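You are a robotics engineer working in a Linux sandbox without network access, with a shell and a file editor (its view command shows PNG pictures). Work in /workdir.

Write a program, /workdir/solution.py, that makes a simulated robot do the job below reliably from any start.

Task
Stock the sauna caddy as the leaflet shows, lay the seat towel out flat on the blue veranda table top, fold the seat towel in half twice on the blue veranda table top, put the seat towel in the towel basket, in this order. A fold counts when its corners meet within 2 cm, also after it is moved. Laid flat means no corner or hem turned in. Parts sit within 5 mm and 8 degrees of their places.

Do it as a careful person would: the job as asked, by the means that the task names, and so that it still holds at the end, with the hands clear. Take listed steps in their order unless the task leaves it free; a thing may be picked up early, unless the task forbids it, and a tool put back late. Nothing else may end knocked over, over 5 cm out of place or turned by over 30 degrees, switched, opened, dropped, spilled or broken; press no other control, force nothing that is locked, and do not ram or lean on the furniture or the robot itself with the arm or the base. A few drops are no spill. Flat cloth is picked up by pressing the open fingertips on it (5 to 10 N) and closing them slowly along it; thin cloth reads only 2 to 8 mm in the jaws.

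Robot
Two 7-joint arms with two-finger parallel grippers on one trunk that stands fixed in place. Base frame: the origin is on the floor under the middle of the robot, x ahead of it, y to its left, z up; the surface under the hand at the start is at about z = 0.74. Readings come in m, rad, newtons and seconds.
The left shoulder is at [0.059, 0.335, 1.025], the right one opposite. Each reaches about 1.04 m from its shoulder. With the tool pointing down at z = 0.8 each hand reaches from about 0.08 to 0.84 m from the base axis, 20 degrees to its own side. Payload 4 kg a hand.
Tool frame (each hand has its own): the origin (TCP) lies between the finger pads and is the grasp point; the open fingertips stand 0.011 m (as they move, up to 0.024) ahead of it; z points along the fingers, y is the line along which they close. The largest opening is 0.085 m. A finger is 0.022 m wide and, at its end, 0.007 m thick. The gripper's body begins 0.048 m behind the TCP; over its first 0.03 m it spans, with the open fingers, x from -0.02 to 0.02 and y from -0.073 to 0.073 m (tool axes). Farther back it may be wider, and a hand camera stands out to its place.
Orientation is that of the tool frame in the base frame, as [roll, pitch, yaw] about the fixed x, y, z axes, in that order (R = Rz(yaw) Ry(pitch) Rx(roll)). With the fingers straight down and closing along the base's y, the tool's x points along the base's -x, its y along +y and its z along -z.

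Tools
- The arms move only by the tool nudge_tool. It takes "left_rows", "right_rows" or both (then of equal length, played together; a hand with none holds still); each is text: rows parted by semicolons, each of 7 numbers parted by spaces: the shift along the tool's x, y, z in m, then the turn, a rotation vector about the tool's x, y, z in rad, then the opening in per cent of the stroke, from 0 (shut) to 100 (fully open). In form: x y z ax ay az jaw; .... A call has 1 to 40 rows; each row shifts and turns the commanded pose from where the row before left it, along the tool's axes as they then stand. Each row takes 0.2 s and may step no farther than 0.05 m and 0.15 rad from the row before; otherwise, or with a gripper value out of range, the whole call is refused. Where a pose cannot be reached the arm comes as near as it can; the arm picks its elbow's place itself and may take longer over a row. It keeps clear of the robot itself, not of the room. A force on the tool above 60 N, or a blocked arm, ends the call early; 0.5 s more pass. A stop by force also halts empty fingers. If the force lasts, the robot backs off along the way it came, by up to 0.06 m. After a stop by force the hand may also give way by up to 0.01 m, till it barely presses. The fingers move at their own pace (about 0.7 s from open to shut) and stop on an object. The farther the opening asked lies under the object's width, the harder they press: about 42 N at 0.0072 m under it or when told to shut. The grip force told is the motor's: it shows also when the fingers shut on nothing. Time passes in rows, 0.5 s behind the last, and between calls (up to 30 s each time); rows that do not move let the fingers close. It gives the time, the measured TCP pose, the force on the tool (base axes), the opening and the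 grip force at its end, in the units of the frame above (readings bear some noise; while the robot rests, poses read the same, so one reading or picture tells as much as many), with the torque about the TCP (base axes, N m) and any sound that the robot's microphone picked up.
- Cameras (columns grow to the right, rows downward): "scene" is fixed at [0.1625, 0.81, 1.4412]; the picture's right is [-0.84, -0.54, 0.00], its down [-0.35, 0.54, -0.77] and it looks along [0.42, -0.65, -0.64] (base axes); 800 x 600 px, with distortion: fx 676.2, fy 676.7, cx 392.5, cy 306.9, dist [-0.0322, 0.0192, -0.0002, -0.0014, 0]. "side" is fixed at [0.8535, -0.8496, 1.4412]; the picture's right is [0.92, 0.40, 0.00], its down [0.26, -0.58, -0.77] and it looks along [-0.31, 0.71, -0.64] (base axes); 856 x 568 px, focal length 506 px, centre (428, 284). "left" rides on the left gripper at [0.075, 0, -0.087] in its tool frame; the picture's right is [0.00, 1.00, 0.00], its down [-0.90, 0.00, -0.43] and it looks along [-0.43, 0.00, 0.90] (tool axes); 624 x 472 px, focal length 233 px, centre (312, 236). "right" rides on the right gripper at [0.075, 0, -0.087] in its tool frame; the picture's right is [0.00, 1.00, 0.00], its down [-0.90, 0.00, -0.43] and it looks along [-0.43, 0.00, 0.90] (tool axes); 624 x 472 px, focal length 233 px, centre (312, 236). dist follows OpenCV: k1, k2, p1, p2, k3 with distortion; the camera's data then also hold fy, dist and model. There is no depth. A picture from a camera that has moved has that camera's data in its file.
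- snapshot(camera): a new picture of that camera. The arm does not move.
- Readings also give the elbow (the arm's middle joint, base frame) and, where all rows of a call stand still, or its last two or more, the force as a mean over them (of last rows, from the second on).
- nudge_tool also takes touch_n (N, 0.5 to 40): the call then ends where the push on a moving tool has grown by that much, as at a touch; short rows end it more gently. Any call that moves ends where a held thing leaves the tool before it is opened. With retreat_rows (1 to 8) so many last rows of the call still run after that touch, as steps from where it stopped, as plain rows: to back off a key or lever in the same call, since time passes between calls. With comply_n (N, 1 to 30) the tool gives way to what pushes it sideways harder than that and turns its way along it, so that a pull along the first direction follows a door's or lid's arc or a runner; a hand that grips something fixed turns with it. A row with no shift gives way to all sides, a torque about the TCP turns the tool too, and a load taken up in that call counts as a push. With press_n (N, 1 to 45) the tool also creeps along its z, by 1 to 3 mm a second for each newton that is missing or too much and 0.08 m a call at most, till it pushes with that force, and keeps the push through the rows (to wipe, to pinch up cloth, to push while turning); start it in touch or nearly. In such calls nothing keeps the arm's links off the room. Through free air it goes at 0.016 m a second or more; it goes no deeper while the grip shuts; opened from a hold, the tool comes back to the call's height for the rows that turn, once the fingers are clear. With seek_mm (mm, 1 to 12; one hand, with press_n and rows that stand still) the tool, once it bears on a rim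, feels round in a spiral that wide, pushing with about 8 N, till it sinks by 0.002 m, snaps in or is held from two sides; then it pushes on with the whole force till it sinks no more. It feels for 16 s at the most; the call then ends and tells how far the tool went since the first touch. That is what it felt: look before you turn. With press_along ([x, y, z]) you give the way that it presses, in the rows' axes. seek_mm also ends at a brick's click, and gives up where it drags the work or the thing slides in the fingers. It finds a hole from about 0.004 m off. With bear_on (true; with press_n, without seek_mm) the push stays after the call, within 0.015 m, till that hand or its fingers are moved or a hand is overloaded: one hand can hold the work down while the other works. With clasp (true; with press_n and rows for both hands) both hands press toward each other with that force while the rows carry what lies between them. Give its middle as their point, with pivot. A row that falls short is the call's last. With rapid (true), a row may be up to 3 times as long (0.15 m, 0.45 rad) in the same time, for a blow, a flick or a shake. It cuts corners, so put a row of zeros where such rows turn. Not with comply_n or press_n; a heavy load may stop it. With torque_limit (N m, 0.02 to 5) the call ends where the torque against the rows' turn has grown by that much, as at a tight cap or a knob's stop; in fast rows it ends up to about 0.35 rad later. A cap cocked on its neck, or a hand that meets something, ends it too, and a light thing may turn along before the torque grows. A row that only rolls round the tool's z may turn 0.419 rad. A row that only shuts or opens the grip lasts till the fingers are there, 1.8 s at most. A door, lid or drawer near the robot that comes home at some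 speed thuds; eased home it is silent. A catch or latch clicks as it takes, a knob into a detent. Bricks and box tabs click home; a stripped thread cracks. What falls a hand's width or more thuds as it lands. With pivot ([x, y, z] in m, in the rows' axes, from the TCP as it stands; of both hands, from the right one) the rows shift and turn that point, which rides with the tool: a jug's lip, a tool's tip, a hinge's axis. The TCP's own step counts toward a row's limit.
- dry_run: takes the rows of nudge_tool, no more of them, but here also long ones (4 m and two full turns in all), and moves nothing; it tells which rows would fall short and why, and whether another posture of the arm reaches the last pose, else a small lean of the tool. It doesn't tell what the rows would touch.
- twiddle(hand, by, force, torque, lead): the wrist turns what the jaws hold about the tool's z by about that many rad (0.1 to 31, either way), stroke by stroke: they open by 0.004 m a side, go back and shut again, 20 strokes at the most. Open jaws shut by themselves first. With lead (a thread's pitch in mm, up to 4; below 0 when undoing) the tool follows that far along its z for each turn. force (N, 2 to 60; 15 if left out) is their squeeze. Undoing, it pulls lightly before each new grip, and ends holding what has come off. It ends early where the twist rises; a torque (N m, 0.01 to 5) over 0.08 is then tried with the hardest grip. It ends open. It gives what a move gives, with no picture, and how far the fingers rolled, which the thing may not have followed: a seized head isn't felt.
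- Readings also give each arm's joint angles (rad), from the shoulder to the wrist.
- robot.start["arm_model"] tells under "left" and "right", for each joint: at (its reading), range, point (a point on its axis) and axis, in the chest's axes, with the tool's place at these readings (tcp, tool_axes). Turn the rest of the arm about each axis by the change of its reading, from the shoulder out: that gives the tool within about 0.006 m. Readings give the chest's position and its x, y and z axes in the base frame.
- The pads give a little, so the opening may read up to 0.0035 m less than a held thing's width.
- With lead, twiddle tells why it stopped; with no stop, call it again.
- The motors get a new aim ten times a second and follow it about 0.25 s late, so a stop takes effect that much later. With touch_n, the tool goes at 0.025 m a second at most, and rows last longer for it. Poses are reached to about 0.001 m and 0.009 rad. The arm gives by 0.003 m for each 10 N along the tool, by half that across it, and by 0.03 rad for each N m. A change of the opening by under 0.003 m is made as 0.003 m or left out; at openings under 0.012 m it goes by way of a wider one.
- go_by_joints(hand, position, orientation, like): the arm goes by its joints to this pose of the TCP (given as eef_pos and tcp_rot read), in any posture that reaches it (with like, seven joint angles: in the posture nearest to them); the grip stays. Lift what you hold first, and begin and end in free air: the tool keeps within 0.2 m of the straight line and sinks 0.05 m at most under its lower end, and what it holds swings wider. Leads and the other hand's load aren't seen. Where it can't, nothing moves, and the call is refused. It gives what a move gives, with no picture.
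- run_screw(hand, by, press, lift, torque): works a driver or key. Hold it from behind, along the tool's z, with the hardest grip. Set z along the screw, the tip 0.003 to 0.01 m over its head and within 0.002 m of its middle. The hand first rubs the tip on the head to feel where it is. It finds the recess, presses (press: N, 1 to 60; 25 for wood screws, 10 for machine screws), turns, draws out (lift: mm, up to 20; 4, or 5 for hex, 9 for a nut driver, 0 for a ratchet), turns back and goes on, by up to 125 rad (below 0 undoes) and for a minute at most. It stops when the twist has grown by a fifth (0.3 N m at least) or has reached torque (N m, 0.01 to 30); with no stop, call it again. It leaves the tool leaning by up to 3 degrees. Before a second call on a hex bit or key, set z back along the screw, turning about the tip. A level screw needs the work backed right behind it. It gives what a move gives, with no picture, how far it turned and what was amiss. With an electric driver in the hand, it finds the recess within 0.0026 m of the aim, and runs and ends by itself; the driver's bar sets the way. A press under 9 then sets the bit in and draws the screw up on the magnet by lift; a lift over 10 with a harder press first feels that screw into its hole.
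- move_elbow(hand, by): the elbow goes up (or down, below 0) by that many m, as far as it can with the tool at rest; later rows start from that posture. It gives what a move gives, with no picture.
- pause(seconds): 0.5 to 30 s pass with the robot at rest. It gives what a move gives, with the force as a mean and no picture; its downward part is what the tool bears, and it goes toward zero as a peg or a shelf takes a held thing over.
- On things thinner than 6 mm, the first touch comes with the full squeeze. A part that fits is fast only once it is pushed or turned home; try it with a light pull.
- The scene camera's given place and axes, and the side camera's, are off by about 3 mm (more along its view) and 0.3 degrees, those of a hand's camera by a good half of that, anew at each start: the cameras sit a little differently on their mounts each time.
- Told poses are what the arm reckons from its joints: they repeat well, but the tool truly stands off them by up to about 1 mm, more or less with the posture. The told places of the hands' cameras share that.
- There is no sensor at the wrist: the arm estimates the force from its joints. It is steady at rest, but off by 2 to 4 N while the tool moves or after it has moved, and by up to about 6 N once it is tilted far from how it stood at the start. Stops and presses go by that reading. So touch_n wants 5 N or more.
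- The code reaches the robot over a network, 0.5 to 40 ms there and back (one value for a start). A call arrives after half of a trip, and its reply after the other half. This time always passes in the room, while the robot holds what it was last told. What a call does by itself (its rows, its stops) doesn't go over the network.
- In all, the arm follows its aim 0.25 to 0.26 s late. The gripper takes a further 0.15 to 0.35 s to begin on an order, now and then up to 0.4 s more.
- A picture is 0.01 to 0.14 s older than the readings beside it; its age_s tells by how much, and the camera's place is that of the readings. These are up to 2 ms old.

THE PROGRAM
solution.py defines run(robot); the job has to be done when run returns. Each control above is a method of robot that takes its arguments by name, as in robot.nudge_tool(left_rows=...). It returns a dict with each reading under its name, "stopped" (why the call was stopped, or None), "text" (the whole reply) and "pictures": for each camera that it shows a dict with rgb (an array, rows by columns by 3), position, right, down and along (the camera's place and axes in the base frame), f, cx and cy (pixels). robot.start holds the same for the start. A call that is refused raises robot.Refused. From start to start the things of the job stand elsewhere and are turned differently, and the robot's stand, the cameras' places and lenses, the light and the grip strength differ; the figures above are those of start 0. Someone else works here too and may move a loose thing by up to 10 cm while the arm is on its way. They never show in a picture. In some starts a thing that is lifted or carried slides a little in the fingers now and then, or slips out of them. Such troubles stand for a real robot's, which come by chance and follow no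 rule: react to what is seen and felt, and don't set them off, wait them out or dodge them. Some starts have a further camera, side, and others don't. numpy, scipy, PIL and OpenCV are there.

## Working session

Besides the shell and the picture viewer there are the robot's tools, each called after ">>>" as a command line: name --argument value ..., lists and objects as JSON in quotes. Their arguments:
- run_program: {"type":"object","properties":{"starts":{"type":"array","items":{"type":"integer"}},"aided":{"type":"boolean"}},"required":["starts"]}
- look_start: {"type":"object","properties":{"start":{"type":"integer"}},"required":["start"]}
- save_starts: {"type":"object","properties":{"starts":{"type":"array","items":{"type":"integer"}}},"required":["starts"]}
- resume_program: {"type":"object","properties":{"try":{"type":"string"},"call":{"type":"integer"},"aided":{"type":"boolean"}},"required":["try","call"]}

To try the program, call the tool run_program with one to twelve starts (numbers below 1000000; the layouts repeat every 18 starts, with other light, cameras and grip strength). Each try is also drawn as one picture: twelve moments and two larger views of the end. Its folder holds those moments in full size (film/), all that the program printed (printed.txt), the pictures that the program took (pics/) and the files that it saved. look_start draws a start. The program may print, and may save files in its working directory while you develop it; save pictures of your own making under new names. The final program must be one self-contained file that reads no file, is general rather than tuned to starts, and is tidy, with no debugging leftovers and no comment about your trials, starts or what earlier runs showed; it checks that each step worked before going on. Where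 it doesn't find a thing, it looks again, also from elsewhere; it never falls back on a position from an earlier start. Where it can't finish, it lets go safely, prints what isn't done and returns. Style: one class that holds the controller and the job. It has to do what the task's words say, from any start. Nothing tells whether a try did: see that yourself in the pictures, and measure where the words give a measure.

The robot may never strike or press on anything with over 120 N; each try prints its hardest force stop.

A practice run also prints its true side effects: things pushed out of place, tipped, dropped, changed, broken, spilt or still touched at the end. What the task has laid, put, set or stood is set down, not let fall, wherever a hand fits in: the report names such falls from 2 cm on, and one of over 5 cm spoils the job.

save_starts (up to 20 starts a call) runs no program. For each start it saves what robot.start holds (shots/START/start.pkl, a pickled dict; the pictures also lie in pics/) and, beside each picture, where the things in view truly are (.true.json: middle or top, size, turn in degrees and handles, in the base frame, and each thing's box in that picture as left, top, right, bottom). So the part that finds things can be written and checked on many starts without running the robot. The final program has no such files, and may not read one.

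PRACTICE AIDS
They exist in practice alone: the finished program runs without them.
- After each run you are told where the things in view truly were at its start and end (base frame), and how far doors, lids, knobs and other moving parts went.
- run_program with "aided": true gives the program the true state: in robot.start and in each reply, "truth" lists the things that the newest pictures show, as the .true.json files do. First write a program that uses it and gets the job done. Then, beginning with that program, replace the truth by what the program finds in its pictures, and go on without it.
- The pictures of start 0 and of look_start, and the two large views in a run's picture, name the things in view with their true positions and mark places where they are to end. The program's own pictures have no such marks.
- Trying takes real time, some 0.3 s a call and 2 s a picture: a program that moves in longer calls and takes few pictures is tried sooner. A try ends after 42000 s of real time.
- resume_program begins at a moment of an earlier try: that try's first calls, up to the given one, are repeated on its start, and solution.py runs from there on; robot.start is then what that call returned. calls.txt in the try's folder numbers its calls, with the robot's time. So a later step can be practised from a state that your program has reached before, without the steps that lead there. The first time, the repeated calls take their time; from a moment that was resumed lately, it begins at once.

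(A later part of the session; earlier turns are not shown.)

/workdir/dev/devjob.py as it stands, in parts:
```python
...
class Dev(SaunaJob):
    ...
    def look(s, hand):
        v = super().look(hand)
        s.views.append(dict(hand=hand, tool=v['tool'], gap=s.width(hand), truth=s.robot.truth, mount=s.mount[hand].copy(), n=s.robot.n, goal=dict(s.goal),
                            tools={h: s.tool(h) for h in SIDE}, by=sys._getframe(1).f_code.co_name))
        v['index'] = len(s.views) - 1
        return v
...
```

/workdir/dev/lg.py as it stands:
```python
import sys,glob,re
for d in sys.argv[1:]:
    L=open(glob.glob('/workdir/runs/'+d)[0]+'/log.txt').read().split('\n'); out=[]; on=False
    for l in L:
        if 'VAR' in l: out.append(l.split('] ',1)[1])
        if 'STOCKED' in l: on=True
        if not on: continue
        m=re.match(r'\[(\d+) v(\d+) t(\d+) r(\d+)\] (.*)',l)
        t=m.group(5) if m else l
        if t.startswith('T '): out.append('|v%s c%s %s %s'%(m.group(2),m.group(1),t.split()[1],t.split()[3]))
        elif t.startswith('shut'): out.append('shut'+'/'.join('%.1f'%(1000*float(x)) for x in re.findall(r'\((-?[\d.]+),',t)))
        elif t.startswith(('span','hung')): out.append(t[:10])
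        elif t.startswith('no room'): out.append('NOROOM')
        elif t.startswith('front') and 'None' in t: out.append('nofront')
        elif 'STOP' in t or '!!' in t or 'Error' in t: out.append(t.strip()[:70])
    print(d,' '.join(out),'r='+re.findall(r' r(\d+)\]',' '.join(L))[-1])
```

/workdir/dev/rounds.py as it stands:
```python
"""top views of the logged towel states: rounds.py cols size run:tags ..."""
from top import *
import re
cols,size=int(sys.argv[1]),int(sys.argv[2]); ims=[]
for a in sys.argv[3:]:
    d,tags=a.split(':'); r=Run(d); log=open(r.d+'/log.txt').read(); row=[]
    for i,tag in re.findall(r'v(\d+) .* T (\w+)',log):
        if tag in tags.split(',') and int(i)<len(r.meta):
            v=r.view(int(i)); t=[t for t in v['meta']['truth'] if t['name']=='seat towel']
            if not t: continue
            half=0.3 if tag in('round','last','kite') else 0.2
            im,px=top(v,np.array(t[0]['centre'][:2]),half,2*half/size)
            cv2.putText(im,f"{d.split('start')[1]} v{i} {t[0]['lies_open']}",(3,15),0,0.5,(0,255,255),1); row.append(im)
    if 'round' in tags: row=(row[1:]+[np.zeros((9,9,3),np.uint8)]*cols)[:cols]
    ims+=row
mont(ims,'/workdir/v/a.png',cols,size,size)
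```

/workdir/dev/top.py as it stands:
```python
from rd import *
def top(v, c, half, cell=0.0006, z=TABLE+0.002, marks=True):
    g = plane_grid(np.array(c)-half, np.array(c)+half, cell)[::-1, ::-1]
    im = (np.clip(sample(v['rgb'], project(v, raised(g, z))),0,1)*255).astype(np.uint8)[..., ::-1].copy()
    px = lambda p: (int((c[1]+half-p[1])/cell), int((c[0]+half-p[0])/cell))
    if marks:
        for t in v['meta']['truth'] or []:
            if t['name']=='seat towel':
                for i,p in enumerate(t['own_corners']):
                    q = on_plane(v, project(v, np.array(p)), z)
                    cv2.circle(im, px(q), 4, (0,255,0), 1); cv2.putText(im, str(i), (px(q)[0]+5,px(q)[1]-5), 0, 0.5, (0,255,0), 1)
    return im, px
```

>>> run_program --starts '[6,7,8,9,10,11,12,13,14,15,16,17]' --aided true

```text
start 6: the program did not end by itself; ended at 795 s after 379 calls; force stops 0; side effects: none; picture: runs/012_start6/film.png
truly, at the start (base frame, m): sauna caddy middle [0.452, 0.451, 0.751], turned -91.0 degrees; brown scent bottle middle [0.365, 0.175, 0.785], turned -151.0 degrees; green scent bottle middle [0.666, 0.126, 0.785], turned 7.0 degrees; grey scent bottle middle [0.395, 0.267, 0.785], turned -158.0 degrees; foot balm pot middle [0.291, 0.272, 0.766], turned -63.0 degrees; round yellow soap middle [0.266, 0.156, 0.758], turned 153.0 degrees; round bath brush middle [0.615, 0.046, 0.773], turned -133.0 degrees; berry cordial can middle [0.445, 0.151, 0.786], turned 104.0 degrees; berry cordial can middle [0.474, 0.237, 0.786], turned 122.0 degrees; seat towel middle [0.396, -0.065, 0.759], its own corners [[0.406, 0.04, 0.741], [0.461, -0.108, 0.741], [0.342, -0.181, 0.742], [0.297, -0.014, 0.756]], 27% lying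 open; blue veranda table top top [0.57, 0.0, 0.74], turned -90.0 degrees; towel basket top [0.546, -0.383, 0.745], turned -81.0 degrees; sauna caddy leaflet middle [0.769, 0.408, 0.873], turned -90.0 degrees; towel basket middle [0.546, -0.383, 0.76], turned -81.0 degrees
truly, at the end (base frame, m): sauna caddy middle [0.452, 0.451, 0.751], turned -91.0 degrees; brown scent bottle middle [0.496, 0.483, 0.793], turned -45.0 degrees; green scent bottle middle [0.495, 0.414, 0.793], turned -68.0 degrees; grey scent bottle middle [0.419, 0.486, 0.793], turned -158.0 degrees; foot balm pot middle [0.417, 0.416, 0.774], turned -61.0 degrees; round yellow soap middle [0.34, 0.489, 0.766], turned 153.0 degrees; round bath brush middle [0.339, 0.419, 0.781], turned -132.0 degrees; berry cordial can middle [0.571, 0.414, 0.794], turned 89.0 degrees; berry cordial can middle [0.574, 0.483, 0.794], turned 121.0 degrees; seat towel middle [0.53, 0.045, 0.747], its own corners [[0.393, -0.1, 0.741], [0.563, 0.273, 0.741], [0.392, 0.183, 0.747], [0.561, -0.186, 0.764]], 51% lying open; blue veranda table top top [0.57, 0.0, 0.74], turned -90.0 degrees; towel basket top [0.546, -0.383, 0.745], turned -81.0 degrees; sauna caddy leaflet middle [0.769, 0.408, 0.873], turned -90.0 degrees; towel basket middle [0.546, -0.383, 0.76], turned -81.0 degrees

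start 7: the program ran to its end; ended at 767 s after 351 calls; force stops 0; side effects: none; picture: runs/012_start7/film.png
truly, at the start (base frame, m): sauna caddy middle [0.444, 0.397, 0.751], turned -91.0 degrees; brown scent bottle middle [0.439, 0.126, 0.785], turned -110.0 degrees; green scent bottle middle [0.537, 0.157, 0.785], turned -17.0 degrees; grey scent bottle middle [0.611, 0.188, 0.785], turned 34.0 degrees; foot balm pot middle [0.304, 0.22, 0.766], turned -143.0 degrees; round yellow soap middle [0.296, 0.132, 0.758], turned 31.0 degrees; round bath brush middle [0.51, 0.256, 0.773], turned 49.0 degrees; berry cordial can middle [0.314, 0.038, 0.786], turned -147.0 degrees; berry cordial can middle [0.544, 0.035, 0.786], turned 49.0 degrees; seat towel middle [0.396, -0.065, 0.759], its own corners [[0.406, 0.04, 0.741], [0.461, -0.108, 0.741], [0.342, -0.181, 0.742], [0.297, -0.014, 0.756]], 27% lying open; blue veranda table top top [0.57, 0.0, 0.74], turned -90.0 degrees; towel basket top [0.509, -0.388, 0.745], turned -87.0 degrees; sauna caddy leaflet middle [0.78, 0.308, 0.873], turned -85.0 degrees; towel basket middle [0.509, -0.388, 0.76], turned -87.0 degrees
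truly, at the end (base frame, m): sauna caddy middle [0.444, 0.397, 0.751], turned -91.0 degrees; brown scent bottle middle [0.487, 0.433, 0.793], turned -5.0 degrees; green scent bottle middle [0.486, 0.362, 0.793], turned -54.0 degrees; grey scent bottle middle [0.411, 0.433, 0.793], turned 34.0 degrees; foot balm pot middle [0.409, 0.363, 0.774], turned -143.0 degrees; round yellow soap middle [0.333, 0.434, 0.766], turned 32.0 degrees; round bath brush middle [0.334, 0.364, 0.781], turned 50.0 degrees; berry cordial can middle [0.565, 0.431, 0.794], turned -147.0 degrees; berry cordial can middle [0.563, 0.361, 0.794], turned -34.0 degrees; seat towel middle [0.558, 0.045, 0.746], its own corners [[0.618, 0.232, 0.743], [0.425, -0.046, 0.744], [0.609, -0.221, 0.744], [0.39, 0.102, 0.741]], 46% lying open; blue veranda table top top [0.57, 0.0, 0.74], turned -90.0 degrees; towel basket top [0.509, -0.388, 0.745], turned -87.0 degrees; towel basket middle [0.509, -0.388, 0.76], turned -87.0 degrees

start 8: the program ran to its end; ended at 690 s after 346 calls; force stops 0; side effects: none; picture: runs/012_start8/film.png
truly, at the start (base frame, m): sauna caddy middle [0.51, 0.428, 0.751], turned -89.0 degrees; brown scent bottle middle [0.55, 0.133, 0.785], turned -89.0 degrees; green scent bottle middle [0.524, 0.232, 0.785], turned 77.0 degrees; grey scent bottle middle [0.606, 0.053, 0.785], turned 131.0 degrees; foot balm pot middle [0.403, 0.138, 0.766], turned 31.0 degrees; round yellow soap middle [0.324, 0.039, 0.758], turned 140.0 degrees; round bath brush middle [0.484, 0.14, 0.773], turned 18.0 degrees; berry cordial can middle [0.535, 0.057, 0.786], turned 96.0 degrees; berry cordial can middle [0.433, 0.047, 0.786], turned -158.0 degrees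; seat towel middle [0.446, -0.115, 0.759], its own corners [[0.456, -0.01, 0.741], [0.511, -0.158, 0.741], [0.392, -0.231, 0.742], [0.347, -0.064, 0.756]], 27% lying open; blue veranda table top top [0.62, -0.05, 0.74], turned -90.0 degrees; towel basket top [0.468, -0.426, 0.745], turned -107.0 degrees; sauna caddy leaflet middle [0.812, 0.274, 0.873], turned -98.0 degrees; towel basket middle [0.468, -0.426, 0.76], turned -107.0 degrees
truly, at the end (base frame, m): sauna caddy middle [0.51, 0.428, 0.751], turned -89.0 degrees; brown scent bottle middle [0.553, 0.465, 0.793], turned -43.0 degrees; green scent bottle middle [0.554, 0.393, 0.793], turned 40.0 degrees; grey scent bottle middle [0.477, 0.463, 0.793], turned 139.0 degrees; foot balm pot middle [0.478, 0.393, 0.774], turned 31.0 degrees; round yellow soap middle [0.399, 0.462, 0.766], turned 140.0 degrees; round bath brush middle [0.4, 0.391, 0.781], turned 18.0 degrees; berry cordial can middle [0.63, 0.465, 0.794], turned 97.0 degrees; berry cordial can middle [0.631, 0.396, 0.794], turned -127.0 degrees; seat towel middle [0.436, -0.005, 0.75], its own corners [[0.569, 0.041, 0.741], [0.38, 0.009, 0.741], [0.478, 0.105, 0.747], [0.562, 0.062, 0.741]], 32% lying open; blue veranda table top top [0.62, -0.05, 0.74], turned -90.0 degrees; towel basket top [0.468, -0.426, 0.745], turned -107.0 degrees; towel basket middle [0.468, -0.426, 0.76], turned -107.0 degrees

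start 9: the program ran to its end; ended at 720 s after 352 calls; force stops 0; side effects: none; picture: runs/012_start9/film.png
truly, at the start (base frame, m): sauna caddy middle [0.526, 0.373, 0.751], turned -91.0 degrees; brown scent bottle middle [0.524, 0.251, 0.785], turned -102.0 degrees; green scent bottle middle [0.686, 0.255, 0.785], turned -153.0 degrees; grey scent bottle middle [0.479, 0.152, 0.785], turned 40.0 degrees; foot balm pot middle [0.612, 0.245, 0.766], turned 69.0 degrees; round yellow soap middle [0.387, 0.031, 0.758], turned -149.0 degrees; round bath brush middle [0.582, 0.158, 0.773], turned 125.0 degrees; berry cordial can middle [0.648, -0.005, 0.786], turned 55.0 degrees; berry cordial can middle [0.666, 0.103, 0.786], turned -114.0 degrees; seat towel middle [0.496, -0.065, 0.759], its own corners [[0.506, 0.04, 0.741], [0.561, -0.108, 0.741], [0.442, -0.18, 0.742], [0.397, -0.014, 0.756]], 27% lying open; blue veranda table top top [0.67, 0.0, 0.74], turned -90.0 degrees; towel basket top [0.51, -0.347, 0.745], turned -94.0 degrees; towel basket middle [0.51, -0.347, 0.76], turned -94.0 degrees
truly, at the end (base frame, m): sauna caddy middle [0.526, 0.373, 0.751], turned -91.0 degrees; brown scent bottle middle [0.57, 0.408, 0.793], turned -154.0 degrees; green scent bottle middle [0.57, 0.337, 0.793], turned -115.0 degrees; grey scent bottle middle [0.494, 0.409, 0.793], turned 40.0 degrees; foot balm pot middle [0.493, 0.338, 0.774], turned 90.0 degrees; round yellow soap middle [0.417, 0.411, 0.766], turned -148.0 degrees; round bath brush middle [0.416, 0.34, 0.781], turned 126.0 degrees; berry cordial can middle [0.647, 0.336, 0.794], turned -35.0 degrees; berry cordial can middle [0.646, 0.405, 0.794], turned -114.0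 degrees; seat towel middle [0.521, 0.086, 0.759], its own corners [[0.614, 0.036, 0.742], [0.58, 0.023, 0.742], [0.421, 0.233, 0.741], [0.473, 0.211, 0.741]], 24% lying open; blue veranda table top top [0.67, 0.0, 0.74], turned -90.0 degrees; towel basket top [0.51, -0.347, 0.745], turned -94.0 degrees; towel basket middle [0.51, -0.347, 0.76], turned -94.0 degrees

start 10: the program did not end by itself; ended at 795 s after 366 calls; force stops 0; side effects: seat towel is still touched; picture: runs/012_start10/film.png
truly, at the start (base frame, m): sauna caddy middle [0.498, 0.561, 0.751], turned -101.0 degrees; brown scent bottle middle [0.639, 0.393, 0.785], turned -139.0 degrees; green scent bottle middle [0.591, 0.295, 0.785], turned -108.0 degrees; grey scent bottle middle [0.402, 0.164, 0.785], turned -139.0 degrees; foot balm pot middle [0.525, 0.304, 0.766], turned 79.0 degrees; round yellow soap middle [0.324, 0.155, 0.758], turned 179.0 degrees; round bath brush middle [0.399, 0.316, 0.773], turned -123.0 degrees; berry cordial can middle [0.546, 0.378, 0.786], turned -71.0 degrees; berry cordial can middle [0.608, 0.161, 0.786], turned -18.0 degrees; seat towel middle [0.465, 0.053, 0.761], its own corners [[0.469, 0.169, 0.741], [0.53, 0.02, 0.741], [0.432, -0.065, 0.741], [0.41, 0.116, 0.743]], 24% lying open; blue veranda table top top [0.62, 0.1, 0.74], turned -90.0 degrees; towel basket top [0.557, -0.292, 0.745], turned -90.0 degrees; towel basket middle [0.557, -0.292, 0.76], turned -90.0 degrees
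truly, at the end (base frame, m): sauna caddy middle [0.498, 0.561, 0.751], turned -101.0 degrees; brown scent bottle middle [0.548, 0.587, 0.793], turned -124.0 degrees; green scent bottle middle [0.533, 0.519, 0.793], turned -123.0 degrees; grey scent bottle middle [0.471, 0.603, 0.793], turned -140.0 degrees; foot balm pot middle [0.457, 0.533, 0.774], turned 78.0 degrees; round yellow soap middle [0.396, 0.618, 0.766], turned -180.0 degrees; round bath brush middle [0.382, 0.549, 0.781], turned -123.0 degrees; berry cordial can middle [0.608, 0.504, 0.794], turned -71.0 degrees; berry cordial can middle [0.622, 0.572, 0.794], turned -17.0 degrees; seat towel middle [0.524, 0.277, 0.798], its own corners [[0.495, 0.175, 0.741], [0.554, 0.346, 0.851], [0.419, 0.289, 0.741], [0.585, 0.182, 0.741]], 20% lying open; blue veranda table top top [0.62, 0.1, 0.74], turned -90.0 degrees; towel basket top [0.557, -0.292, 0.745], turned -90.0 degrees; sauna caddy leaflet middle [0.821, 0.381, 0.873], turned -93.0 degrees

start 11: the program ran to its end; ended at 536 s after 287 calls; force stops 0; side effects: none; picture: runs/012_start11/film.png
truly, at the start (base frame, m): sauna caddy middle [0.518, 0.431, 0.751], turned -89.0 degrees; brown scent bottle middle [0.473, 0.252, 0.785], turned -10.0 degrees; green scent bottle middle [0.456, 0.054, 0.785], turned 76.0 degrees; grey scent bottle middle [0.583, 0.138, 0.785], turned 20.0 degrees; foot balm pot middle [0.299, 0.191, 0.766], turned 135.0 degrees; round yellow soap middle [0.364, 0.019, 0.758], turned -65.0 degrees; round bath brush middle [0.482, 0.181, 0.773], turned -59.0 degrees; berry cordial can middle [0.591, 0.212, 0.786], turned 46.0 degrees; berry cordial can middle [0.641, -0.006, 0.786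], turned 26.0 degrees; seat towel middle [0.446, -0.115, 0.759], its own corners [[0.456, -0.01, 0.741], [0.511, -0.158, 0.741], [0.392, -0.23, 0.742], [0.347, -0.063, 0.756]], 27% lying open; blue veranda table top top [0.62, -0.05, 0.74], turned -90.0 degrees; towel basket top [0.538, -0.43, 0.745], turned -114.0 degrees; towel basket middle [0.538, -0.43, 0.76], turned -114.0 degrees; sauna caddy leaflet middle [0.83, 0.223, 0.873], turned -95.0 degrees
truly, at the end (base frame, m): sauna caddy middle [0.518, 0.431, 0.751], turned -89.0 degrees; brown scent bottle middle [0.561, 0.468, 0.793], turned -92.0 degrees; green scent bottle middle [0.563, 0.397, 0.793], turned 136.0 degrees; grey scent bottle middle [0.483, 0.466, 0.793], turned 19.0 degrees; foot balm pot middle [0.484, 0.395, 0.774], turned 135.0 degrees; round yellow soap middle [0.405, 0.463, 0.766], turned -65.0 degrees; round bath brush middle [0.407, 0.393, 0.781], turned -59.0 degrees; berry cordial can middle [0.639, 0.399, 0.794], turned 39.0 degrees; berry cordial can middle [0.637, 0.47, 0.794], turned 25.0 degrees; seat towel middle [0.454, -0.006, 0.75], its own corners [[0.589, 0.063, 0.741], [0.422, 0.132, 0.741], [0.459, -0.038, 0.741], [0.564, 0.031, 0.755]], 30% lying open; blue veranda table top top [0.62, -0.05, 0.74], turned -90.0 degrees; towel basket top [0.538, -0.43, 0.745], turned -114.0 degrees; towel basket middle [0.538, -0.43, 0.76], turned -114.0 degrees; sauna caddy leaflet middle [0.83, 0.223, 0.873], turned -95.0 degrees

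start 12: the program did not end by itself; ended at 805 s after 379 calls; force stops 0; side effects: seat towel is still touched; picture: runs/012_start12/film.png
truly, at the start (base frame, m): sauna caddy middle [0.467, 0.405, 0.751], turned -106.0 degrees; brown scent bottle middle [0.365, 0.053, 0.785], turned -21.0 degrees; green scent bottle middle [0.593, 0.13, 0.785], turned -97.0 degrees; grey scent bottle middle [0.605, 0.191, 0.785], turned -51.0 degrees; foot balm pot middle [0.309, 0.153, 0.766], turned 176.0 degrees; round yellow soap middle [0.596, 0.03, 0.758], turned 32.0 degrees; round bath brush middle [0.281, 0.073, 0.773], turned -104.0 degrees; berry cordial can middle [0.476, 0.241, 0.786], turned 92.0 degrees; berry cordial can middle [0.479, 0.103, 0.786], turned 64.0 degrees; seat towel middle [0.396, -0.065, 0.759], its own corners [[0.406, 0.04, 0.741], [0.461, -0.108, 0.741], [0.342, -0.181, 0.742], [0.297, -0.014, 0.756]], 27% lying open; blue veranda table top top [0.57, 0.0, 0.74], turned -90.0 degrees; towel basket top [0.498, -0.393, 0.745], turned -77.0 degrees; sauna caddy leaflet middle [0.773, 0.359, 0.873], turned -89.0 degrees; towel basket middle [0.498, -0.393, 0.76], turned -77.0 degrees
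truly, at the end (base frame, m): sauna caddy middle [0.467, 0.405, 0.751], turned -106.0 degrees; brown scent bottle middle [0.518, 0.426, 0.793], turned -58.0 degrees; green scent bottle middle [0.498, 0.359, 0.793], turned -37.0 degrees; grey scent bottle middle [0.443, 0.448, 0.793], turned -51.0 degrees; foot balm pot middle [0.423, 0.38, 0.774], turned -176.0 degrees; round yellow soap middle [0.369, 0.468, 0.766], turned 32.0 degrees; round bath brush middle [0.349, 0.401, 0.781], turned -104.0 degrees; berry cordial can middle [0.573, 0.339, 0.794], turned -5.0 degrees; berry cordial can middle [0.592, 0.406, 0.794], turned 64.0 degrees; seat towel middle [0.464, -0.013, 0.758], its own corners [[0.458, -0.142, 0.741], [0.443, 0.096, 0.741], [0.523, 0.192, 0.741], [0.499, -0.156, 0.742]], 31% lying open; blue veranda table top top [0.57, 0.0, 0.74], turned -90.0 degrees; towel basket top [0.498, -0.393, 0.745], turned -77.0 degrees; towel basket middle [0.498, -0.393, 0.76], turned -77.0 degrees

start 13: the program ran to its end; ended at 815 s after 385 calls; force stops 0; side effects: none; picture: runs/012_start13/film.png
truly, at the start (base frame, m): sauna caddy middle [0.469, 0.4, 0.751], turned -133.0 degrees; brown scent bottle middle [0.507, 0.04, 0.785], turned 161.0 degrees; green scent bottle middle [0.582, 0.121, 0.785], turned 81.0 degrees; grey scent bottle middle [0.321, 0.067, 0.785], turned -54.0 degrees; foot balm pot middle [0.421, 0.08, 0.766], turned 163.0 degrees; round yellow soap middle [0.677, -0.012, 0.758], turned 124.0 degrees; round bath brush middle [0.423, 0.152, 0.773], turned -106.0 degrees; berry cordial can middle [0.507, 0.168, 0.786], turned 170.0 degrees; berry cordial can middle [0.59, 0.054, 0.786], turned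 -85.0 degrees; seat towel middle [0.446, -0.115, 0.759], its own corners [[0.456, -0.01, 0.741], [0.511, -0.158, 0.741], [0.392, -0.23, 0.742], [0.347, -0.063, 0.756]], 27% lying open; blue veranda table top top [0.62, -0.05, 0.74], turned -90.0 degrees; towel basket top [0.441, -0.391, 0.745], turned -91.0 degrees; towel basket middle [0.441, -0.391, 0.76], turned -91.0 degrees; sauna caddy leaflet middle [0.825, 0.271, 0.873], turned -86.0 degrees
truly, at the end (base frame, m): sauna caddy middle [0.469, 0.4, 0.751], turned -133.0 degrees; brown scent bottle middle [0.526, 0.397, 0.793], turned 175.0 degrees; green scent bottle middle [0.476, 0.346, 0.793], turned 7.0 degrees; grey scent bottle middle [0.468, 0.449, 0.793], turned -54.0 degrees; foot balm pot middle [0.42, 0.398, 0.774], turned -167.0 degrees; round yellow soap middle [0.412, 0.501, 0.766], turned 124.0 degrees; round bath brush middle [0.365, 0.451, 0.781], turned -23.0 degrees; berry cordial can middle [0.581, 0.343, 0.794], turned 170.0 degrees; berry cordial can middle [0.533, 0.291, 0.794], turned -86.0 degrees; seat towel middle [0.576, -0.033, 0.744], its own corners [[0.613, 0.236, 0.741], [0.44, -0.093, 0.741], [0.659, -0.306, 0.752], [0.445, 0.012, 0.741]], 54% lying open; blue veranda table top top [0.62, -0.05, 0.74], turned -90.0 degrees; towel basket top [0.441, -0.391, 0.745], turned -91.0 degrees; towel basket middle [0.441, -0.391, 0.76], turned -91.0 degrees

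start 14: the program ran to its end; ended at 561 s after 283 calls; force stops 0; side effects: none; picture: runs/012_start14/film.png
truly, at the start (base frame, m): sauna caddy middle [0.52, 0.503, 0.751], turned -80.0 degrees; brown scent bottle middle [0.558, 0.367, 0.785], turned -152.0 degrees; green scent bottle middle [0.593, 0.263, 0.785], turned 4.0 degrees; grey scent bottle middle [0.652, 0.175, 0.785], turned 31.0 degrees; foot balm pot middle [0.509, 0.163, 0.766], turned 122.0 degrees; round yellow soap middle [0.37, 0.152, 0.758], turned 22.0 degrees; round bath brush middle [0.489, 0.252, 0.773], turned -124.0 degrees; berry cordial can middle [0.578, 0.078, 0.786], turned -172.0 degrees; berry cordial can middle [0.694, 0.085, 0.786], turned 26.0 degrees; seat towel middle [0.446, -0.015, 0.759], its own corners [[0.456, 0.09, 0.741], [0.511, -0.058, 0.741], [0.392, -0.13, 0.742], [0.347, 0.037, 0.756]], 27% lying open; blue veranda table top top [0.62, 0.05, 0.74], turned -90.0 degrees; towel basket top [0.586, -0.29, 0.745], turned -92.0 degrees; sauna caddy leaflet middle [0.832, 0.447, 0.873], turned -87.0 degrees; towel basket middle [0.586, -0.29, 0.76], turned -92.0 degrees
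truly, at the end (base frame, m): sauna caddy middle [0.52, 0.503, 0.751], turned -80.0 degrees; brown scent bottle middle [0.557, 0.546, 0.793], turned -137.0 degrees; green scent bottle middle [0.569, 0.476, 0.793], turned -78.0 degrees; grey scent bottle middle [0.48, 0.532, 0.793], turned 31.0 degrees; foot balm pot middle [0.492, 0.462, 0.774], turned 115.0 degrees; round yellow soap middle [0.404, 0.519, 0.766], turned 22.0 degrees; round bath brush middle [0.417, 0.449, 0.781], turned -123.0 degrees; berry cordial can middle [0.632, 0.558, 0.794], turned -172.0 degrees; berry cordial can middle [0.645, 0.489, 0.794], turned -26.0 degrees; seat towel middle [0.495, 0.189, 0.753], its own corners [[0.585, 0.156, 0.741], [0.577, 0.163, 0.741], [0.514, 0.328, 0.751], [0.51, 0.32, 0.75]], 25% lying open; blue veranda table top top [0.62, 0.05, 0.74], turned -90.0 degrees; towel basket top [0.586, -0.29, 0.745], turned -92.0 degrees; towel basket middle [0.586, -0.29, 0.76], turned -92.0 degrees

start 15: the program ran to its end; ended at 537 s after 299 calls; force stops 0; side effects: none; picture: runs/012_start15/film.png
truly, at the start (base frame, m): sauna caddy middle [0.575, 0.432, 0.751], turned 130.0 degrees; brown scent bottle middle [0.452, 0.006, 0.785], turned 74.0 degrees; green scent bottle middle [0.684, -0.064, 0.785], turned 176.0 degrees; grey scent bottle middle [0.457, 0.066, 0.785], turned 70.0 degrees; foot balm pot middle [0.464, 0.151, 0.766], turned 89.0 degrees; round yellow soap middle [0.558, 0.054, 0.758], turned -31.0 degrees; round bath brush middle [0.597, 0.216, 0.773], turned -114.0 degrees; berry cordial can middle [0.685, 0.188, 0.786], turned -30.0 degrees; berry cordial can middle [0.657, 0.086, 0.786], turned -31.0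 degrees; seat towel middle [0.546, -0.115, 0.759], its own corners [[0.556, -0.01, 0.741], [0.611, -0.158, 0.741], [0.492, -0.23, 0.742], [0.447, -0.064, 0.756]], 27% lying open; blue veranda table top top [0.72, -0.05, 0.74], turned -90.0 degrees; towel basket top [0.59, -0.401, 0.745], turned -96.0 degrees; sauna caddy leaflet middle [0.884, 0.228, 0.873], turned -94.0 degrees; towel basket middle [0.59, -0.401, 0.76], turned -96.0 degrees
truly, at the end (base frame, m): sauna caddy middle [0.575, 0.432, 0.751], turned 130.0 degrees; brown scent bottle middle [0.564, 0.376, 0.793], turned 81.0 degrees; green scent bottle middle [0.518, 0.428, 0.793], turned 101.0 degrees; grey scent bottle middle [0.624, 0.428, 0.793], turned 70.0 degrees; foot balm pot middle [0.578, 0.479, 0.774], turned 89.0 degrees; round yellow soap middle [0.683, 0.477, 0.766], turned -34.0 degrees; round bath brush middle [0.636, 0.53, 0.781], turned -114.0 degrees; berry cordial can middle [0.461, 0.379, 0.794], turned -83.0 degrees; berry cordial can middle [0.507, 0.326, 0.794], turned -31.0 degrees; seat towel middle [0.546, -0.115, 0.759], its own corners [[0.556, -0.01, 0.741], [0.611, -0.158, 0.741], [0.492, -0.23, 0.742], [0.447, -0.064, 0.756]], 27% lying open; blue veranda table top top [0.72, -0.05, 0.74], turned -90.0 degrees; towel basket top [0.59, -0.401, 0.745], turned -96.0 degrees; towel basket middle [0.59, -0.401, 0.76], turned -96.0 degrees

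start 16: the program did not end by itself; ended at 809 s after 388 calls; force stops 0; side effects: seat towel is still touched; picture: runs/012_start16/film.png
truly, at the start (base frame, m): sauna caddy middle [0.445, 0.461, 0.751], turned 91.0 degrees; brown scent bottle middle [0.456, 0.207, 0.785], turned 43.0 degrees; green scent bottle middle [0.512, 0.143, 0.785], turned -25.0 degrees; grey scent bottle middle [0.45, 0.066, 0.785], turned 73.0 degrees; foot balm pot middle [0.329, 0.277, 0.766], turned -108.0 degrees; round yellow soap middle [0.31, 0.101, 0.758], turned -97.0 degrees; round bath brush middle [0.378, 0.154, 0.773], turned 1.0 degrees; berry cordial can middle [0.502, 0.325, 0.786], turned 176.0 degrees; berry cordial can middle [0.656, -0.008, 0.786], turned 9.0 degrees; seat towel middle [0.396, -0.115, 0.759], its own corners [[0.406, -0.01, 0.741], [0.461, -0.158, 0.741], [0.342, -0.231, 0.742], [0.297, -0.064, 0.756]], 27% lying open; blue veranda table top top [0.57, -0.05, 0.74], turned -90.0 degrees; towel basket top [0.458, -0.416, 0.745], turned -84.0 degrees; sauna caddy leaflet middle [0.762, 0.264, 0.873], turned -91.0 degrees; towel basket middle [0.458, -0.416, 0.76], turned -84.0 degrees
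truly, at the end (base frame, m): sauna caddy middle [0.445, 0.461, 0.751], turned 91.0 degrees; brown scent bottle middle [0.403, 0.426, 0.793], turned 95.0 degrees; green scent bottle middle [0.403, 0.495, 0.793], turned 51.0 degrees; grey scent bottle middle [0.481, 0.427, 0.793], turned 73.0 degrees; foot balm pot middle [0.479, 0.497, 0.774], turned -108.0 degrees; round yellow soap middle [0.557, 0.428, 0.766], turned -97.0 degrees; round bath brush middle [0.556, 0.498, 0.781], turned 2.0 degrees; berry cordial can middle [0.326, 0.424, 0.794], turned 176.0 degrees; berry cordial can middle [0.326, 0.495, 0.794], turned 9.0 degrees; seat towel middle [0.477, -0.135, 0.791], its own corners [[0.472, -0.065, 0.742], [0.484, -0.241, 0.886], [0.385, -0.132, 0.757], [0.485, 0.014, 0.741]], 27% lying open; blue veranda table top top [0.57, -0.05, 0.74], turned -90.0 degrees; towel basket top [0.458, -0.416, 0.745], turned -84.0 degrees; towel basket middle [0.458, -0.416, 0.76], turned -84.0 degrees; sauna caddy leaflet middle [0.762, 0.264, 0.873], turned -91.0 degrees

start 17: the program ran to its end; ended at 635 s after 323 calls; force stops 1, the hardest at 73 N; side effects: none; picture: runs/012_start17/film.png
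truly, at the start (base frame, m): sauna caddy middle [0.523, 0.588, 0.751], turned -42.0 degrees; brown scent bottle middle [0.484, 0.236, 0.785], turned -7.0 degrees; green scent bottle middle [0.391, 0.305, 0.785], turned -174.0 degrees; grey scent bottle middle [0.727, 0.197, 0.785], turned 174.0 degrees; foot balm pot middle [0.331, 0.305, 0.766], turned 97.0 degrees; round yellow soap middle [0.309, 0.443, 0.758], turned 16.0 degrees; round bath brush middle [0.616, 0.156, 0.773], turned -148.0 degrees; berry cordial can middle [0.655, 0.353, 0.786], turned 85.0 degrees; berry cordial can middle [0.567, 0.246, 0.786], turned 96.0 degrees; seat towel middle [0.446, 0.035, 0.759], its own corners [[0.456, 0.14, 0.741], [0.511, -0.008, 0.741], [0.392, -0.08, 0.742], [0.347, 0.087, 0.756]], 27% lying open; blue veranda table top top [0.62, 0.1, 0.74], turned -90.0 degrees; towel basket top [0.48, -0.276, 0.745], turned -75.0 degrees; towel basket middle [0.48, -0.276, 0.76], turned -75.0 degrees
truly, at the end (base frame, m): sauna caddy middle [0.523, 0.588, 0.751], turned -42.0 degrees; brown scent bottle middle [0.527, 0.644, 0.793], turned 8.0 degrees; green scent bottle middle [0.578, 0.595, 0.793], turned 108.0 degrees; grey scent bottle middle [0.474, 0.586, 0.793], turned 172.0 degrees; foot balm pot middle [0.527, 0.538, 0.774], turned 97.0 degrees; round yellow soap middle [0.423, 0.529, 0.766], turned 16.0 degrees; round bath brush middle [0.476, 0.481, 0.781], turned -148.0 degrees; berry cordial can middle [0.578, 0.7, 0.794], turned 108.0 degrees; berry cordial can middle [0.629, 0.654, 0.794], turned 171.0 degrees; seat towel middle [0.499, 0.131, 0.748], its own corners [[0.562, 0.381, 0.742], [0.609, 0.024, 0.758], [0.484, 0.001, 0.762], [0.352,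 0.187, 0.741]], 48% lying open; blue veranda table top top [0.62, 0.1, 0.74], turned -90.0 degrees; towel basket top [0.498, -0.274, 0.745], turned -79.0 degrees; towel basket middle [0.498, -0.274, 0.76], turned -79.0 degrees
```

```bash
cd /workdir/dev; python lg.py 012_start{6,7,8,9,10,11,12,13,14,15,16,17}; tail -5 ../runs/012_start6/printed.txt | cut -c1-300; tail -3 ../runs/012_start6/log.txt | cut -c1-200; tail -2 ../runs/012_start6/calls.txt | cut -c1-200
```

```text
012_start6 VAR 0.04 0 |v42 c147 round 0.27 shut5.9 |v44 c156 kite 0.27 shut1.3 span 0.497 |v46 c170 round 0.21 shut5.6 |v48 c179 kite 0.18 shut7.2 span 0.239 |v50 c194 kite 0.19 shut0.0 shut3.2 span 0.450 |v55 c216 round 0.49 shut2.3 |v57 c225 kite 0.33 shut0.0 shut2.3 span 0.355 |v60 c246 kite 0.21 shut4.0 span 0.345 |v62 c261 kite 0.23 shut4.0 span 0.340 |v64 c276 kite 0.21 shut7.2 span 0.332 |v66 c293 round 0.27 shut2.3 |v68 c302 kite 0.21 shut2.3 span 0.338 |v70 c317 kite 0.26 shut4.9 span 0.356 |v72 c332 kite 0.26 shut8.5 span 0.379 |v74 c347 kite 0.29 shut4.0 span 0.372 |v78 c363 round 0.48 shut4.0/2.0 hung True  r=3384
012_start7 VAR 0.03 0 |v42 c146 round 0.27 shut6.7 |v44 c155 kite 0.24 shut5.9 [160] STOP stopped in row 2 (left hand): the held thing left the tool; span 0.476 |v46 c169 round 0.26 shut1.5 |v48 c178 kite 0.3 shut5.2 [183] STOP stopped in row 2 (right hand): the held thing left the tool span 0.529 |v50 c192 round 0.25 shut6.3 |v52 c201 kite 0.24 shut7.0 span 0.348 |v54 c216 kite 0.25 shut2.2 span 0.411 |v56 c231 kite 0.29 shut6.3 span 0.468 |v60 c247 round 0.58 NOROOM shut1.9 |v61 c254 kite 0.6 |v62 c261 round 0.19 shut0.0 shut7.0 |v65 c276 kite 0.23 shut6.3 span 0.531 |v67 c290 round 0.22 shut7.8 |v69 c299 kite 0.19 shut6.7 span 0.394 |v71 c314 kite 0.23 shut4.4 span 0.339 |v73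 c329 kite 0.25 shut0.0 shut7.0 span 0.450 |v78 c351 last 0.46 r=2961
012_start8 VAR 0.04 1 |v42 c148 round 0.27 shut4.5 |v44 c157 kite 0.17 shut2.8 span 0.301 |v46 c172 kite 0.21 shut6.7 span 0.398 |v48 c187 kite 0.24 shut2.0 span 0.528 |v52 c204 round 0.55 shut3.9/2.5 hung True  |v57 c224 round 0.88 shut2.5/2.5 hung True  |v62 c244 round 0.98 shut2.5/8.4 hung True  |v67 c264 round 0.97 shut7.6/3.6 hung True  |v72 c284 round 0.97 shut2.0/2.5 hung True  |v78 c306 last 0.99 shut2.5/2.5 hung True  |v83 c326 half 0.51 shut2.5/2.5 hung True  |v88 c346 quarter 0.32 r=2293
012_start9 VAR 0.03 0 |v42 c146 round 0.27 shut3.6 |v44 c155 kite 0.23 shut2.5 span 0.445 |v46 c170 kite 0.3 shut2.9 span 0.453 |v50 c186 round 0.6 shut2.5 |v52 c195 kite 0.31 shut2.5 span 0.368 |v54 c210 kite 0.26 shut1.4 span 0.418 |v56 c225 kite 0.29 shut1.4 span 0.496 |v60 c241 round 0.52 NOROOM shut2.9 |v62 c250 kite 0.25 shut0.0 shut2.5 span 0.486 |v67 c272 round 0.47 NOROOM shut2.9 |v69 c281 kite 0.2 shut9.4 span 0.487 |v73 c297 round 0.44 shut2.9/2.5 hung True  |v78 c316 round 0.91 shut7.6/2.5 hung True  |v83 c335 last 0.95 shut7.2/1.1 [345] STOP stopped in row 10 (right hand): the held thing left the too hung False |v86 c352 half 0.24 r=2626
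012_start10 VAR 0.04 0 |v42 c146 round 0.24 shut6.7 |v44 c155 kite 0.28 shut0.0 shut2.2 span 0.268 |v47 c176 kite 0.27 shut7.8 span 0.345 |v49 c191 kite 0.25 shut8.1 span 0.332 |v51 c206 kite 0.18 shut7.8 span 0.285 |v53 c223 round 0.3 shut7.8 |v55 c232 kite 0.25 shut6.7 [237] STOP stopped in row 2 (right hand): the held thing left the tool span 0.529 |v57 c246 round 0.21 [248] !! right hand out of reach, approached as far as the arm can: ro shut1.9 |v59 c255 kite 0.2 shut5.9 span 0.289 |v61 c270 kite 0.21 shut3.3 span 0.370 |v63 c285 kite 0.22 shut4.1 span 0.346 |v65 c300 kite 0.26 shut4.1 span 0.336 |v67 c317 round 0.24 shut8.5 [323] STOP stopped in row 3 (right hand): the held thing left the tool |v68 c324 kite 0.24 |v69 c331 round 0.24 shut3.0 |v71 c340 kite 0.27 shut6.3 [345] STOP stopped in row 2 (right hand): the held thing left the tool span 0.529 |v73 c354 round 0.23 shut4.1 |v75 c363 kite 0.2 [364] !! right hand out of reach, approached as far as the arm can: ro r=3416
012_start11 VAR 0.03 1 |v42 c148 round 0.27 shut6.8 |v44 c157 kite 0.21 |v45 c164 round 0.21 [166] !! right hand out of reach, approached as far as the arm can: ro shut2.5 |v47 c173 kite 0.32 shut2.5 span 0.504 |v51 c190 round 0.55 shut2.5/2.5 hung True  |v56 c210 round 0.99 shut6.1/2.5 [220] STOP stopped in row 4 (left hand): the held thing left the tool; hung False |v59 c227 round 0.65 shut5.0/4.7 hung True  |v64 c247 round 0.98 shut2.9/2.9 hung True  |v69 c267 half 0.51 shut3.6/2.9 hung True  |v74 c287 quarter 0.3 r=1505
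012_start12 VAR 0.04 0 |v42 c146 round 0.27 shut8.4 |v44 c155 kite 0.27 shut7.6 span 0.405 |v46 c170 kite 0.26 shut6.7 span 0.387 |v48 c185 kite 0.25 shut8.4 span 0.424 |v52 c201 round 0.56 NOROOM shut2.7 |v54 c210 kite 0.23 shut3.2 span 0.389 |v56 c225 kite 0.23 shut2.4 span 0.361 |v58 c240 kite 0.21 shut8.4 span 0.381 |v60 c255 kite 0.3 shut8.4 span 0.465 |v64 c271 round 0.51 shut6.5/2.7 [281] STOP stopped in row 5 (left hand): the held thing left the tool; hung False |v67 c288 round 0.3 shut3.5 |v69 c297 kite 0.17 shut11.9 span 0.244 |v71 c312 kite 0.27 shut5.9 span 0.382 |v73 c327 kite 0.33 shut6.5 span 0.375 |v75 c342 kite 0.21 shut7.3 span 0.324 |v77 c359 round 0.29 shut1.6 |v79 c368 kite 0.32 shut3.2 span 0.376 r=3395
012_start13 VAR 0.03 0 |v42 c148 round 0.27 shut4.1 |v44 c157 kite 0.27 shut2.2 span 0.463 |v48 c173 round 0.55 NOROOM shut8.5 |v50 c182 kite 0.26 shut4.4 span 0.384 |v52 c197 kite 0.21 shut4.4 span 0.417 |v54 c212 kite 0.24 shut6.3 span 0.404 |v58 c228 round 0.5 shut5.6 |v60 c237 kite 0.28 shut8.5 span 0.434 |v62 c252 kite 0.3 shut5.2 span 0.402 |v64 c267 kite 0.27 shut2.2 span 0.411 |v68 c283 round 0.49 shut3.3 |v70 c292 kite 0.27 shut12.6 span 0.393 |v72 c307 kite 0.28 shut3.7 span 0.409 |v74 c322 kite 0.34 shut4.1 span 0.414 |v78 c338 round 0.54 NOROOM shut3.3 [344] STOP stopped in row 3 (left hand): the held thing left the tool; |v79 c345 kite 0.54 |v80 c352 round 0.54 NOROOM shut0.0 shut4.1 |v83 c367 kite 0.24 shut2.2 span 0.477 |v88 c385 last 0.54 r=3272
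012_start14 VAR 0.04 1 |v42 c148 round 0.27 shut6.4 |v44 c157 kite 0.3 shut6.4 span 0.452 |v46 c172 kite 0.25 shut3.6 span 0.413 |v48 c187 kite 0.28 shut2.8 span 0.407 |v53 c206 round 0.57 shut2.5/2.5 hung True  |v58 c226 round 0.98 shut2.5/2.5 hung True  |v63 c246 half 0.5 shut6.4/5.6 hung True  |v68 c266 quarter 0.26 shut2.0/6.4 [276] STOP stopped in row 4 (right hand): the held thing left the tool hung False |v71 c283 stowed 0.25 r=1871
012_start15 VAR 0.03 0 [148] !! left hand out of reach, approached as far as the arm can: row [150] !! left hand out of reach, approached as far as the arm can: row [152] !! left hand out of reach, approached as far as the arm can: row |v45 c153 round 0.27 [155] !! left hand out of reach, approached as far as the arm can: row shut0.0 [161] !! left hand out of reach, approached as far as the arm can: row [162] !! left hand out of reach, approached as far as the arm can: row [163] !! left hand out of reach, approached as far as the arm can: row shut40.0 |v47 c166 kite 0.27 [174] !! left hand out of reach, approached as far as the arm can: row [176] !! left hand out of reach, approached as far as the arm can: row [178] !! left hand out of reach, approached as far as the arm can: row |v51 c179 round 0.27 [181] !! left hand out of reach, approached as far as the arm can: row shut0.0 [187] !! left hand out of reach, approached as far as the arm can: row [188] !! left hand out of reach, approached as far as the arm can: row [189] !! left hand out of reach, approached as far as the arm can: row shut40.0 |v53 c192 kite 0.27 [200] !! left hand out of reach, approached as far as the arm can: row [202] !! left hand out of reach, approached as far as the arm can: row [204] !! left hand out of reach, approached as far as the arm can: row |v57 c205 round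 0.27 [207] !! left hand out of reach, approached as far as the arm can: row shut0.0 [213] !! left hand out of reach, approached as far as the arm can: row [214] !! left hand out of reach, approached as far as the arm can: row [215] !! left hand out of reach, approached as far as the arm can: row shut40.0 |v59 c218 kite 0.27 [226] !! left hand out of reach, approached as far as the arm can: row [228] !! left hand out of reach, approached as far as the arm can: row [230] !! left hand out of reach, approached as far as the arm can: row |v63 c231 round 0.27 [233] !! right hand out of reach, approached as far as the arm can: ro shut0.0 [239] !! right hand out of reach, approached as far as the arm can: ro [240] !! right hand out of reach, approached as far as the arm can: ro [241] !! right hand out of reach, approached as far as the arm can: ro shut40.0 |v65 c244 kite 0.27 [252] !! left hand out of reach, approached as far as the arm can: row |v67 c253 round 0.27 [255] !! left hand out of reach, approached as far as the arm can: row shut0.0 [261] !! left hand out of reach, approached as far as the arm can: row [262] !! left hand out of reach, approached as far as the arm can: row [263] !! left hand out of reach, approached as far as the arm can: row shut40.0 |v69 c266 kite 0.27 [274] !! left hand out of reach, approached as far as the arm can: row [276] !! left hand out of reach, approached as far as the arm can: row [278] !! left hand out of reach, approached as far as the arm can: row |v73 c279 round 0.27 shut0.0 [287] !! left hand out of reach, approached as far as the arm can: row [288] !! left hand out of reach, approached as far as the arm can: row [289] !! left hand out of reach, approached as far as the arm can: row shut40.0 |v75 c292 kite 0.27 |v76 c299 last 0.27 r=560
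012_start16 VAR 0.04 0 |v42 c147 round 0.27 shut6.0 |v44 c156 kite 0.21 shut1.2 span 0.414 |v46 c170 round 0.24 shut5.5 |v48 c179 kite 0.23 shut5.3 span 0.368 |v50 c194 kite 0.22 shut2.3 span 0.389 |v52 c209 kite 0.32 shut5.5 span 0.379 |v54 c224 kite 0.22 shut3.2 span 0.371 |v56 c241 round 0.34 shut1.2 |v58 c250 kite 0.28 shut2.1 span 0.496 |v62 c266 round 0.58 NOROOM shut2.3 |v64 c275 kite 0.24 shut2.1 span 0.514 |v68 c291 round 0.56 NOROOM shut2.3 |v70 c300 kite 0.37 shut3.7 span 0.435 |v72 c315 kite 0.28 shut2.8 span 0.431 |v74 c330 kite 0.31 shut6.9 span 0.369 |v76 c345 kite 0.22 shut2.3 span 0.372 |v80 c361 round 0.46 shut2.1 |v82 c370 kite 0.24 shut3.2 span 0.374 |v84 c385 kite 0.28 r=3415
012_start17 VAR 0.03 1 |v48 c161 round 0.27 shut10.4 |v50 c170 kite 0.25 shut7.2 span 0.414 |v52 c185 kite 0.23 shut4.0 span 0.401 |v54 c200 kite 0.23 shut2.3 span 0.441 |v58 c217 round 0.51 shut2.3/3.6 hung True  |v63 c237 round 0.66 shut6.0/2.9 [247] STOP stopped in row 4 (left hand): the held thing left the tool; hung False |v66 c254 round 0.48 shut0.0 shut2.0 |v69 c269 kite 0.24 shut1.6 span 0.526 [281] STOP stopped in row 2 (right hand): the force on the tool passed |v73 c286 round 0.56 shut1.6/2.3 hung True  |v78 c306 round 0.76 shut6.8/2.3 [316] STOP stopped in row 3 (left hand): the held thing left the tool; hung False |v81 c323 last 0.48 r=2129
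[369 v78 t769 r3269] touch right [ 0.619 -0.162  0.762 -1.544 -0.     0.     0.04 ] 0.0039
[370 v78 t782 r3359] shut [(0.004, [0.9, 0.8, 5.2]), (0.002, [0.4, 0.1, 5.0])]
[373 v80 t787 r3384] hung True [0.0036, 0.002]
378 793.4 s nudge_tool
379 795.5 s nudge_tool
```

```bash
cd /workdir/runs; grep -h -A1 "left the tool" 012_start*/log.txt | cut -c1-330 | head -40; grep -h -B3 -A2 "force on the tool passed" 012_start17/log.txt | cut -c1-250; grep -h -A8 STOCKED 012_start15/log.txt | cut -c1-400
```

```text
  [237] STOP stopped in row 2 (right hand): the held thing left the tool; the commanded pose is now the measured one
[239 v56 t461 r1903] span 0.5297450285354235
--
  [323] STOP stopped in row 3 (right hand): the held thing left the tool; the commanded pose is now the measured one
[324 v68 t682 r3016] T kite open 0.24 top 0.8 [[0.445, -0.076, 0.741], [0.463, 0.152, 0.743], [0.52, 0.274, 0.744], [0.49, -0.051, 0.741]]
--
  [345] STOP stopped in row 2 (right hand): the held thing left the tool; the commanded pose is now the measured one
[347 v72 t744 r3226] span 0.5290502055919953
--
  [220] STOP stopped in row 4 (left hand): the held thing left the tool; the commanded pose is now the measured one
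[220 v58 t390 r935] hung False [0.0, 0.0025]
--
  [281] STOP stopped in row 5 (left hand): the held thing left the tool; the commanded pose is now the measured one
[281 v66 t552 r2209] hung False [0.0, 0.0027]
--
  [344] STOP stopped in row 3 (left hand): the held thing left the tool; the commanded pose is now the measured one
[345 v79 t725 r3027] T kite open 0.54 top 0.77 [[0.45, 0.035, 0.741], [0.596, -0.238, 0.741], [0.361, -0.109, 0.747], [0.635, 0.166, 0.748]]
--
  [276] STOP stopped in row 4 (right hand): the held thing left the tool; the commanded pose is now the measured one
[276 v70 t548 r1834] hung False [0.002, 0.0]
--
  [247] STOP stopped in row 4 (left hand): the held thing left the tool; the commanded pose is now the measured one
[247 v65 t450 r1335] hung False [0.0, 0.0029]
--
  [316] STOP stopped in row 3 (left hand): the held thing left the tool; the commanded pose is now the measured one
[316 v80 t623 r2081] hung False [0.0, 0.0023]
--
  [160] STOP stopped in row 2 (left hand): the held thing left the tool; the commanded pose is now the measured one
[162 v45 t263 r448] span 0.4768772223284511
--
  [183] STOP stopped in row 2 (right hand): the held thing left the tool; the commanded pose is now the measured one
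[185 v49 t324 r700] span 0.5298588888997338
--
  [345] STOP stopped in row 10 (right hand): the held thing left the tool; the commanded pose is now the measured one
[345 v85 t706 r2592] hung False [0.0022, 0.0]
[271 v69 t506 r1565] touch right [ 0.577  0.129  0.762 -1.828 -0.     0.     0.04 ] 0.0028
[272 v69 t516 r1646] shut [(0.0016, [0.0, -0.7, 6.9])]
[276 v70 t525 r1722] span 0.5268396291720352
  [281] STOP stopped in row 2 (right hand): the force on the tool passed its limit at 73 N (the readings are from after the stop); the commanded pose is now the measured one
[286 v73 t542 r1794] T round open 0.56 top 0.759 [[0.626, 0.353, 0.757], [0.432, 0.005, 0.741], [0.692, -0.188, 0.743], [0.451, 0.128, 0.741]]
[286 v73 t542 r1794] sheet [ 103. -283.  292.   -4.] stray 65.1 area 0.624
[139 v39 t196 r250] STOCKED True
[144 v41 t203 r256] front 0.3730000000000002 basket [ 0.5853 -0.4022 -0.1135] 0.69
[144 v41 t203 r256] site [ 0.565 -0.01 ] [-0.008  -0.0101 -0.0072  0.0047]
  [148] !! left hand out of reach, approached as far as the arm can: row 6 (row 6: joint 4 at its end (1 is at the shoulder); short by 0.024 m and 0.052 rad)
  [150] !! left hand out of reach, approached as far as the arm can: row 1 (row 1: joint 4 at its end (1 is at the shoulder); short by 0.035 m and 0.07 rad)
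  [152] !! left hand out of reach, approached as far as the arm can: row 1 (row 1: joint 4 at its end (1 is at the shoulder); short by 0.036 m and 0.052 rad)
[153 v45 t211 r265] T round open 0.27 top 0.802 [[0.556, -0.01, 0.741], [0.611, -0.158, 0.741], [0.492, -0.23, 0.742], [0.447, -0.064, 0.756]]
[153 v45 t211 r265] sheet [ 588.  313. -133.  -55.] stray 642.8 area 0.283
[153 v45 t211 r265] hems []
```

```bash
cd /workdir/dev; python rounds.py 6 260 012_start6:round,last 012_start9:round,last 012_start12:round,last 012_start13:round,last 012_start16:round,last 2>&1 | tail -3; ls ../runs/012_start6 ../runs/012_start12
```

```text
    s.meta = pickle.load(open(s.d + '/views.pkl', 'rb'))
                         ~~~~^^^^^^^^^^^^^^^^^^^^^^^^^^
FileNotFoundError: [Errno 2] No such file or directory: '/workdir/runs/012_start6/views.pkl'
../runs/012_start12:
calls.txt
film
film.png
log.txt
pics
printed.txt
solution.py

../runs/012_start6:
calls.txt
film
film.png
log.txt
pics
printed.txt
solution.py
```

```bash
cd /workdir/dev; sed -i "s/        v\['index'\] = len(s.views) - 1/        v['index'] = len(s.views) - 1; s.save()/" devjob.py; python rounds.py 6 260 012_start8:round,last 012_start9:round,last 012_start11:round,half,quarter 012_start13:round,last 012_start17:round,last 2>&1 | tail -3
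```

```text
(no output)
```

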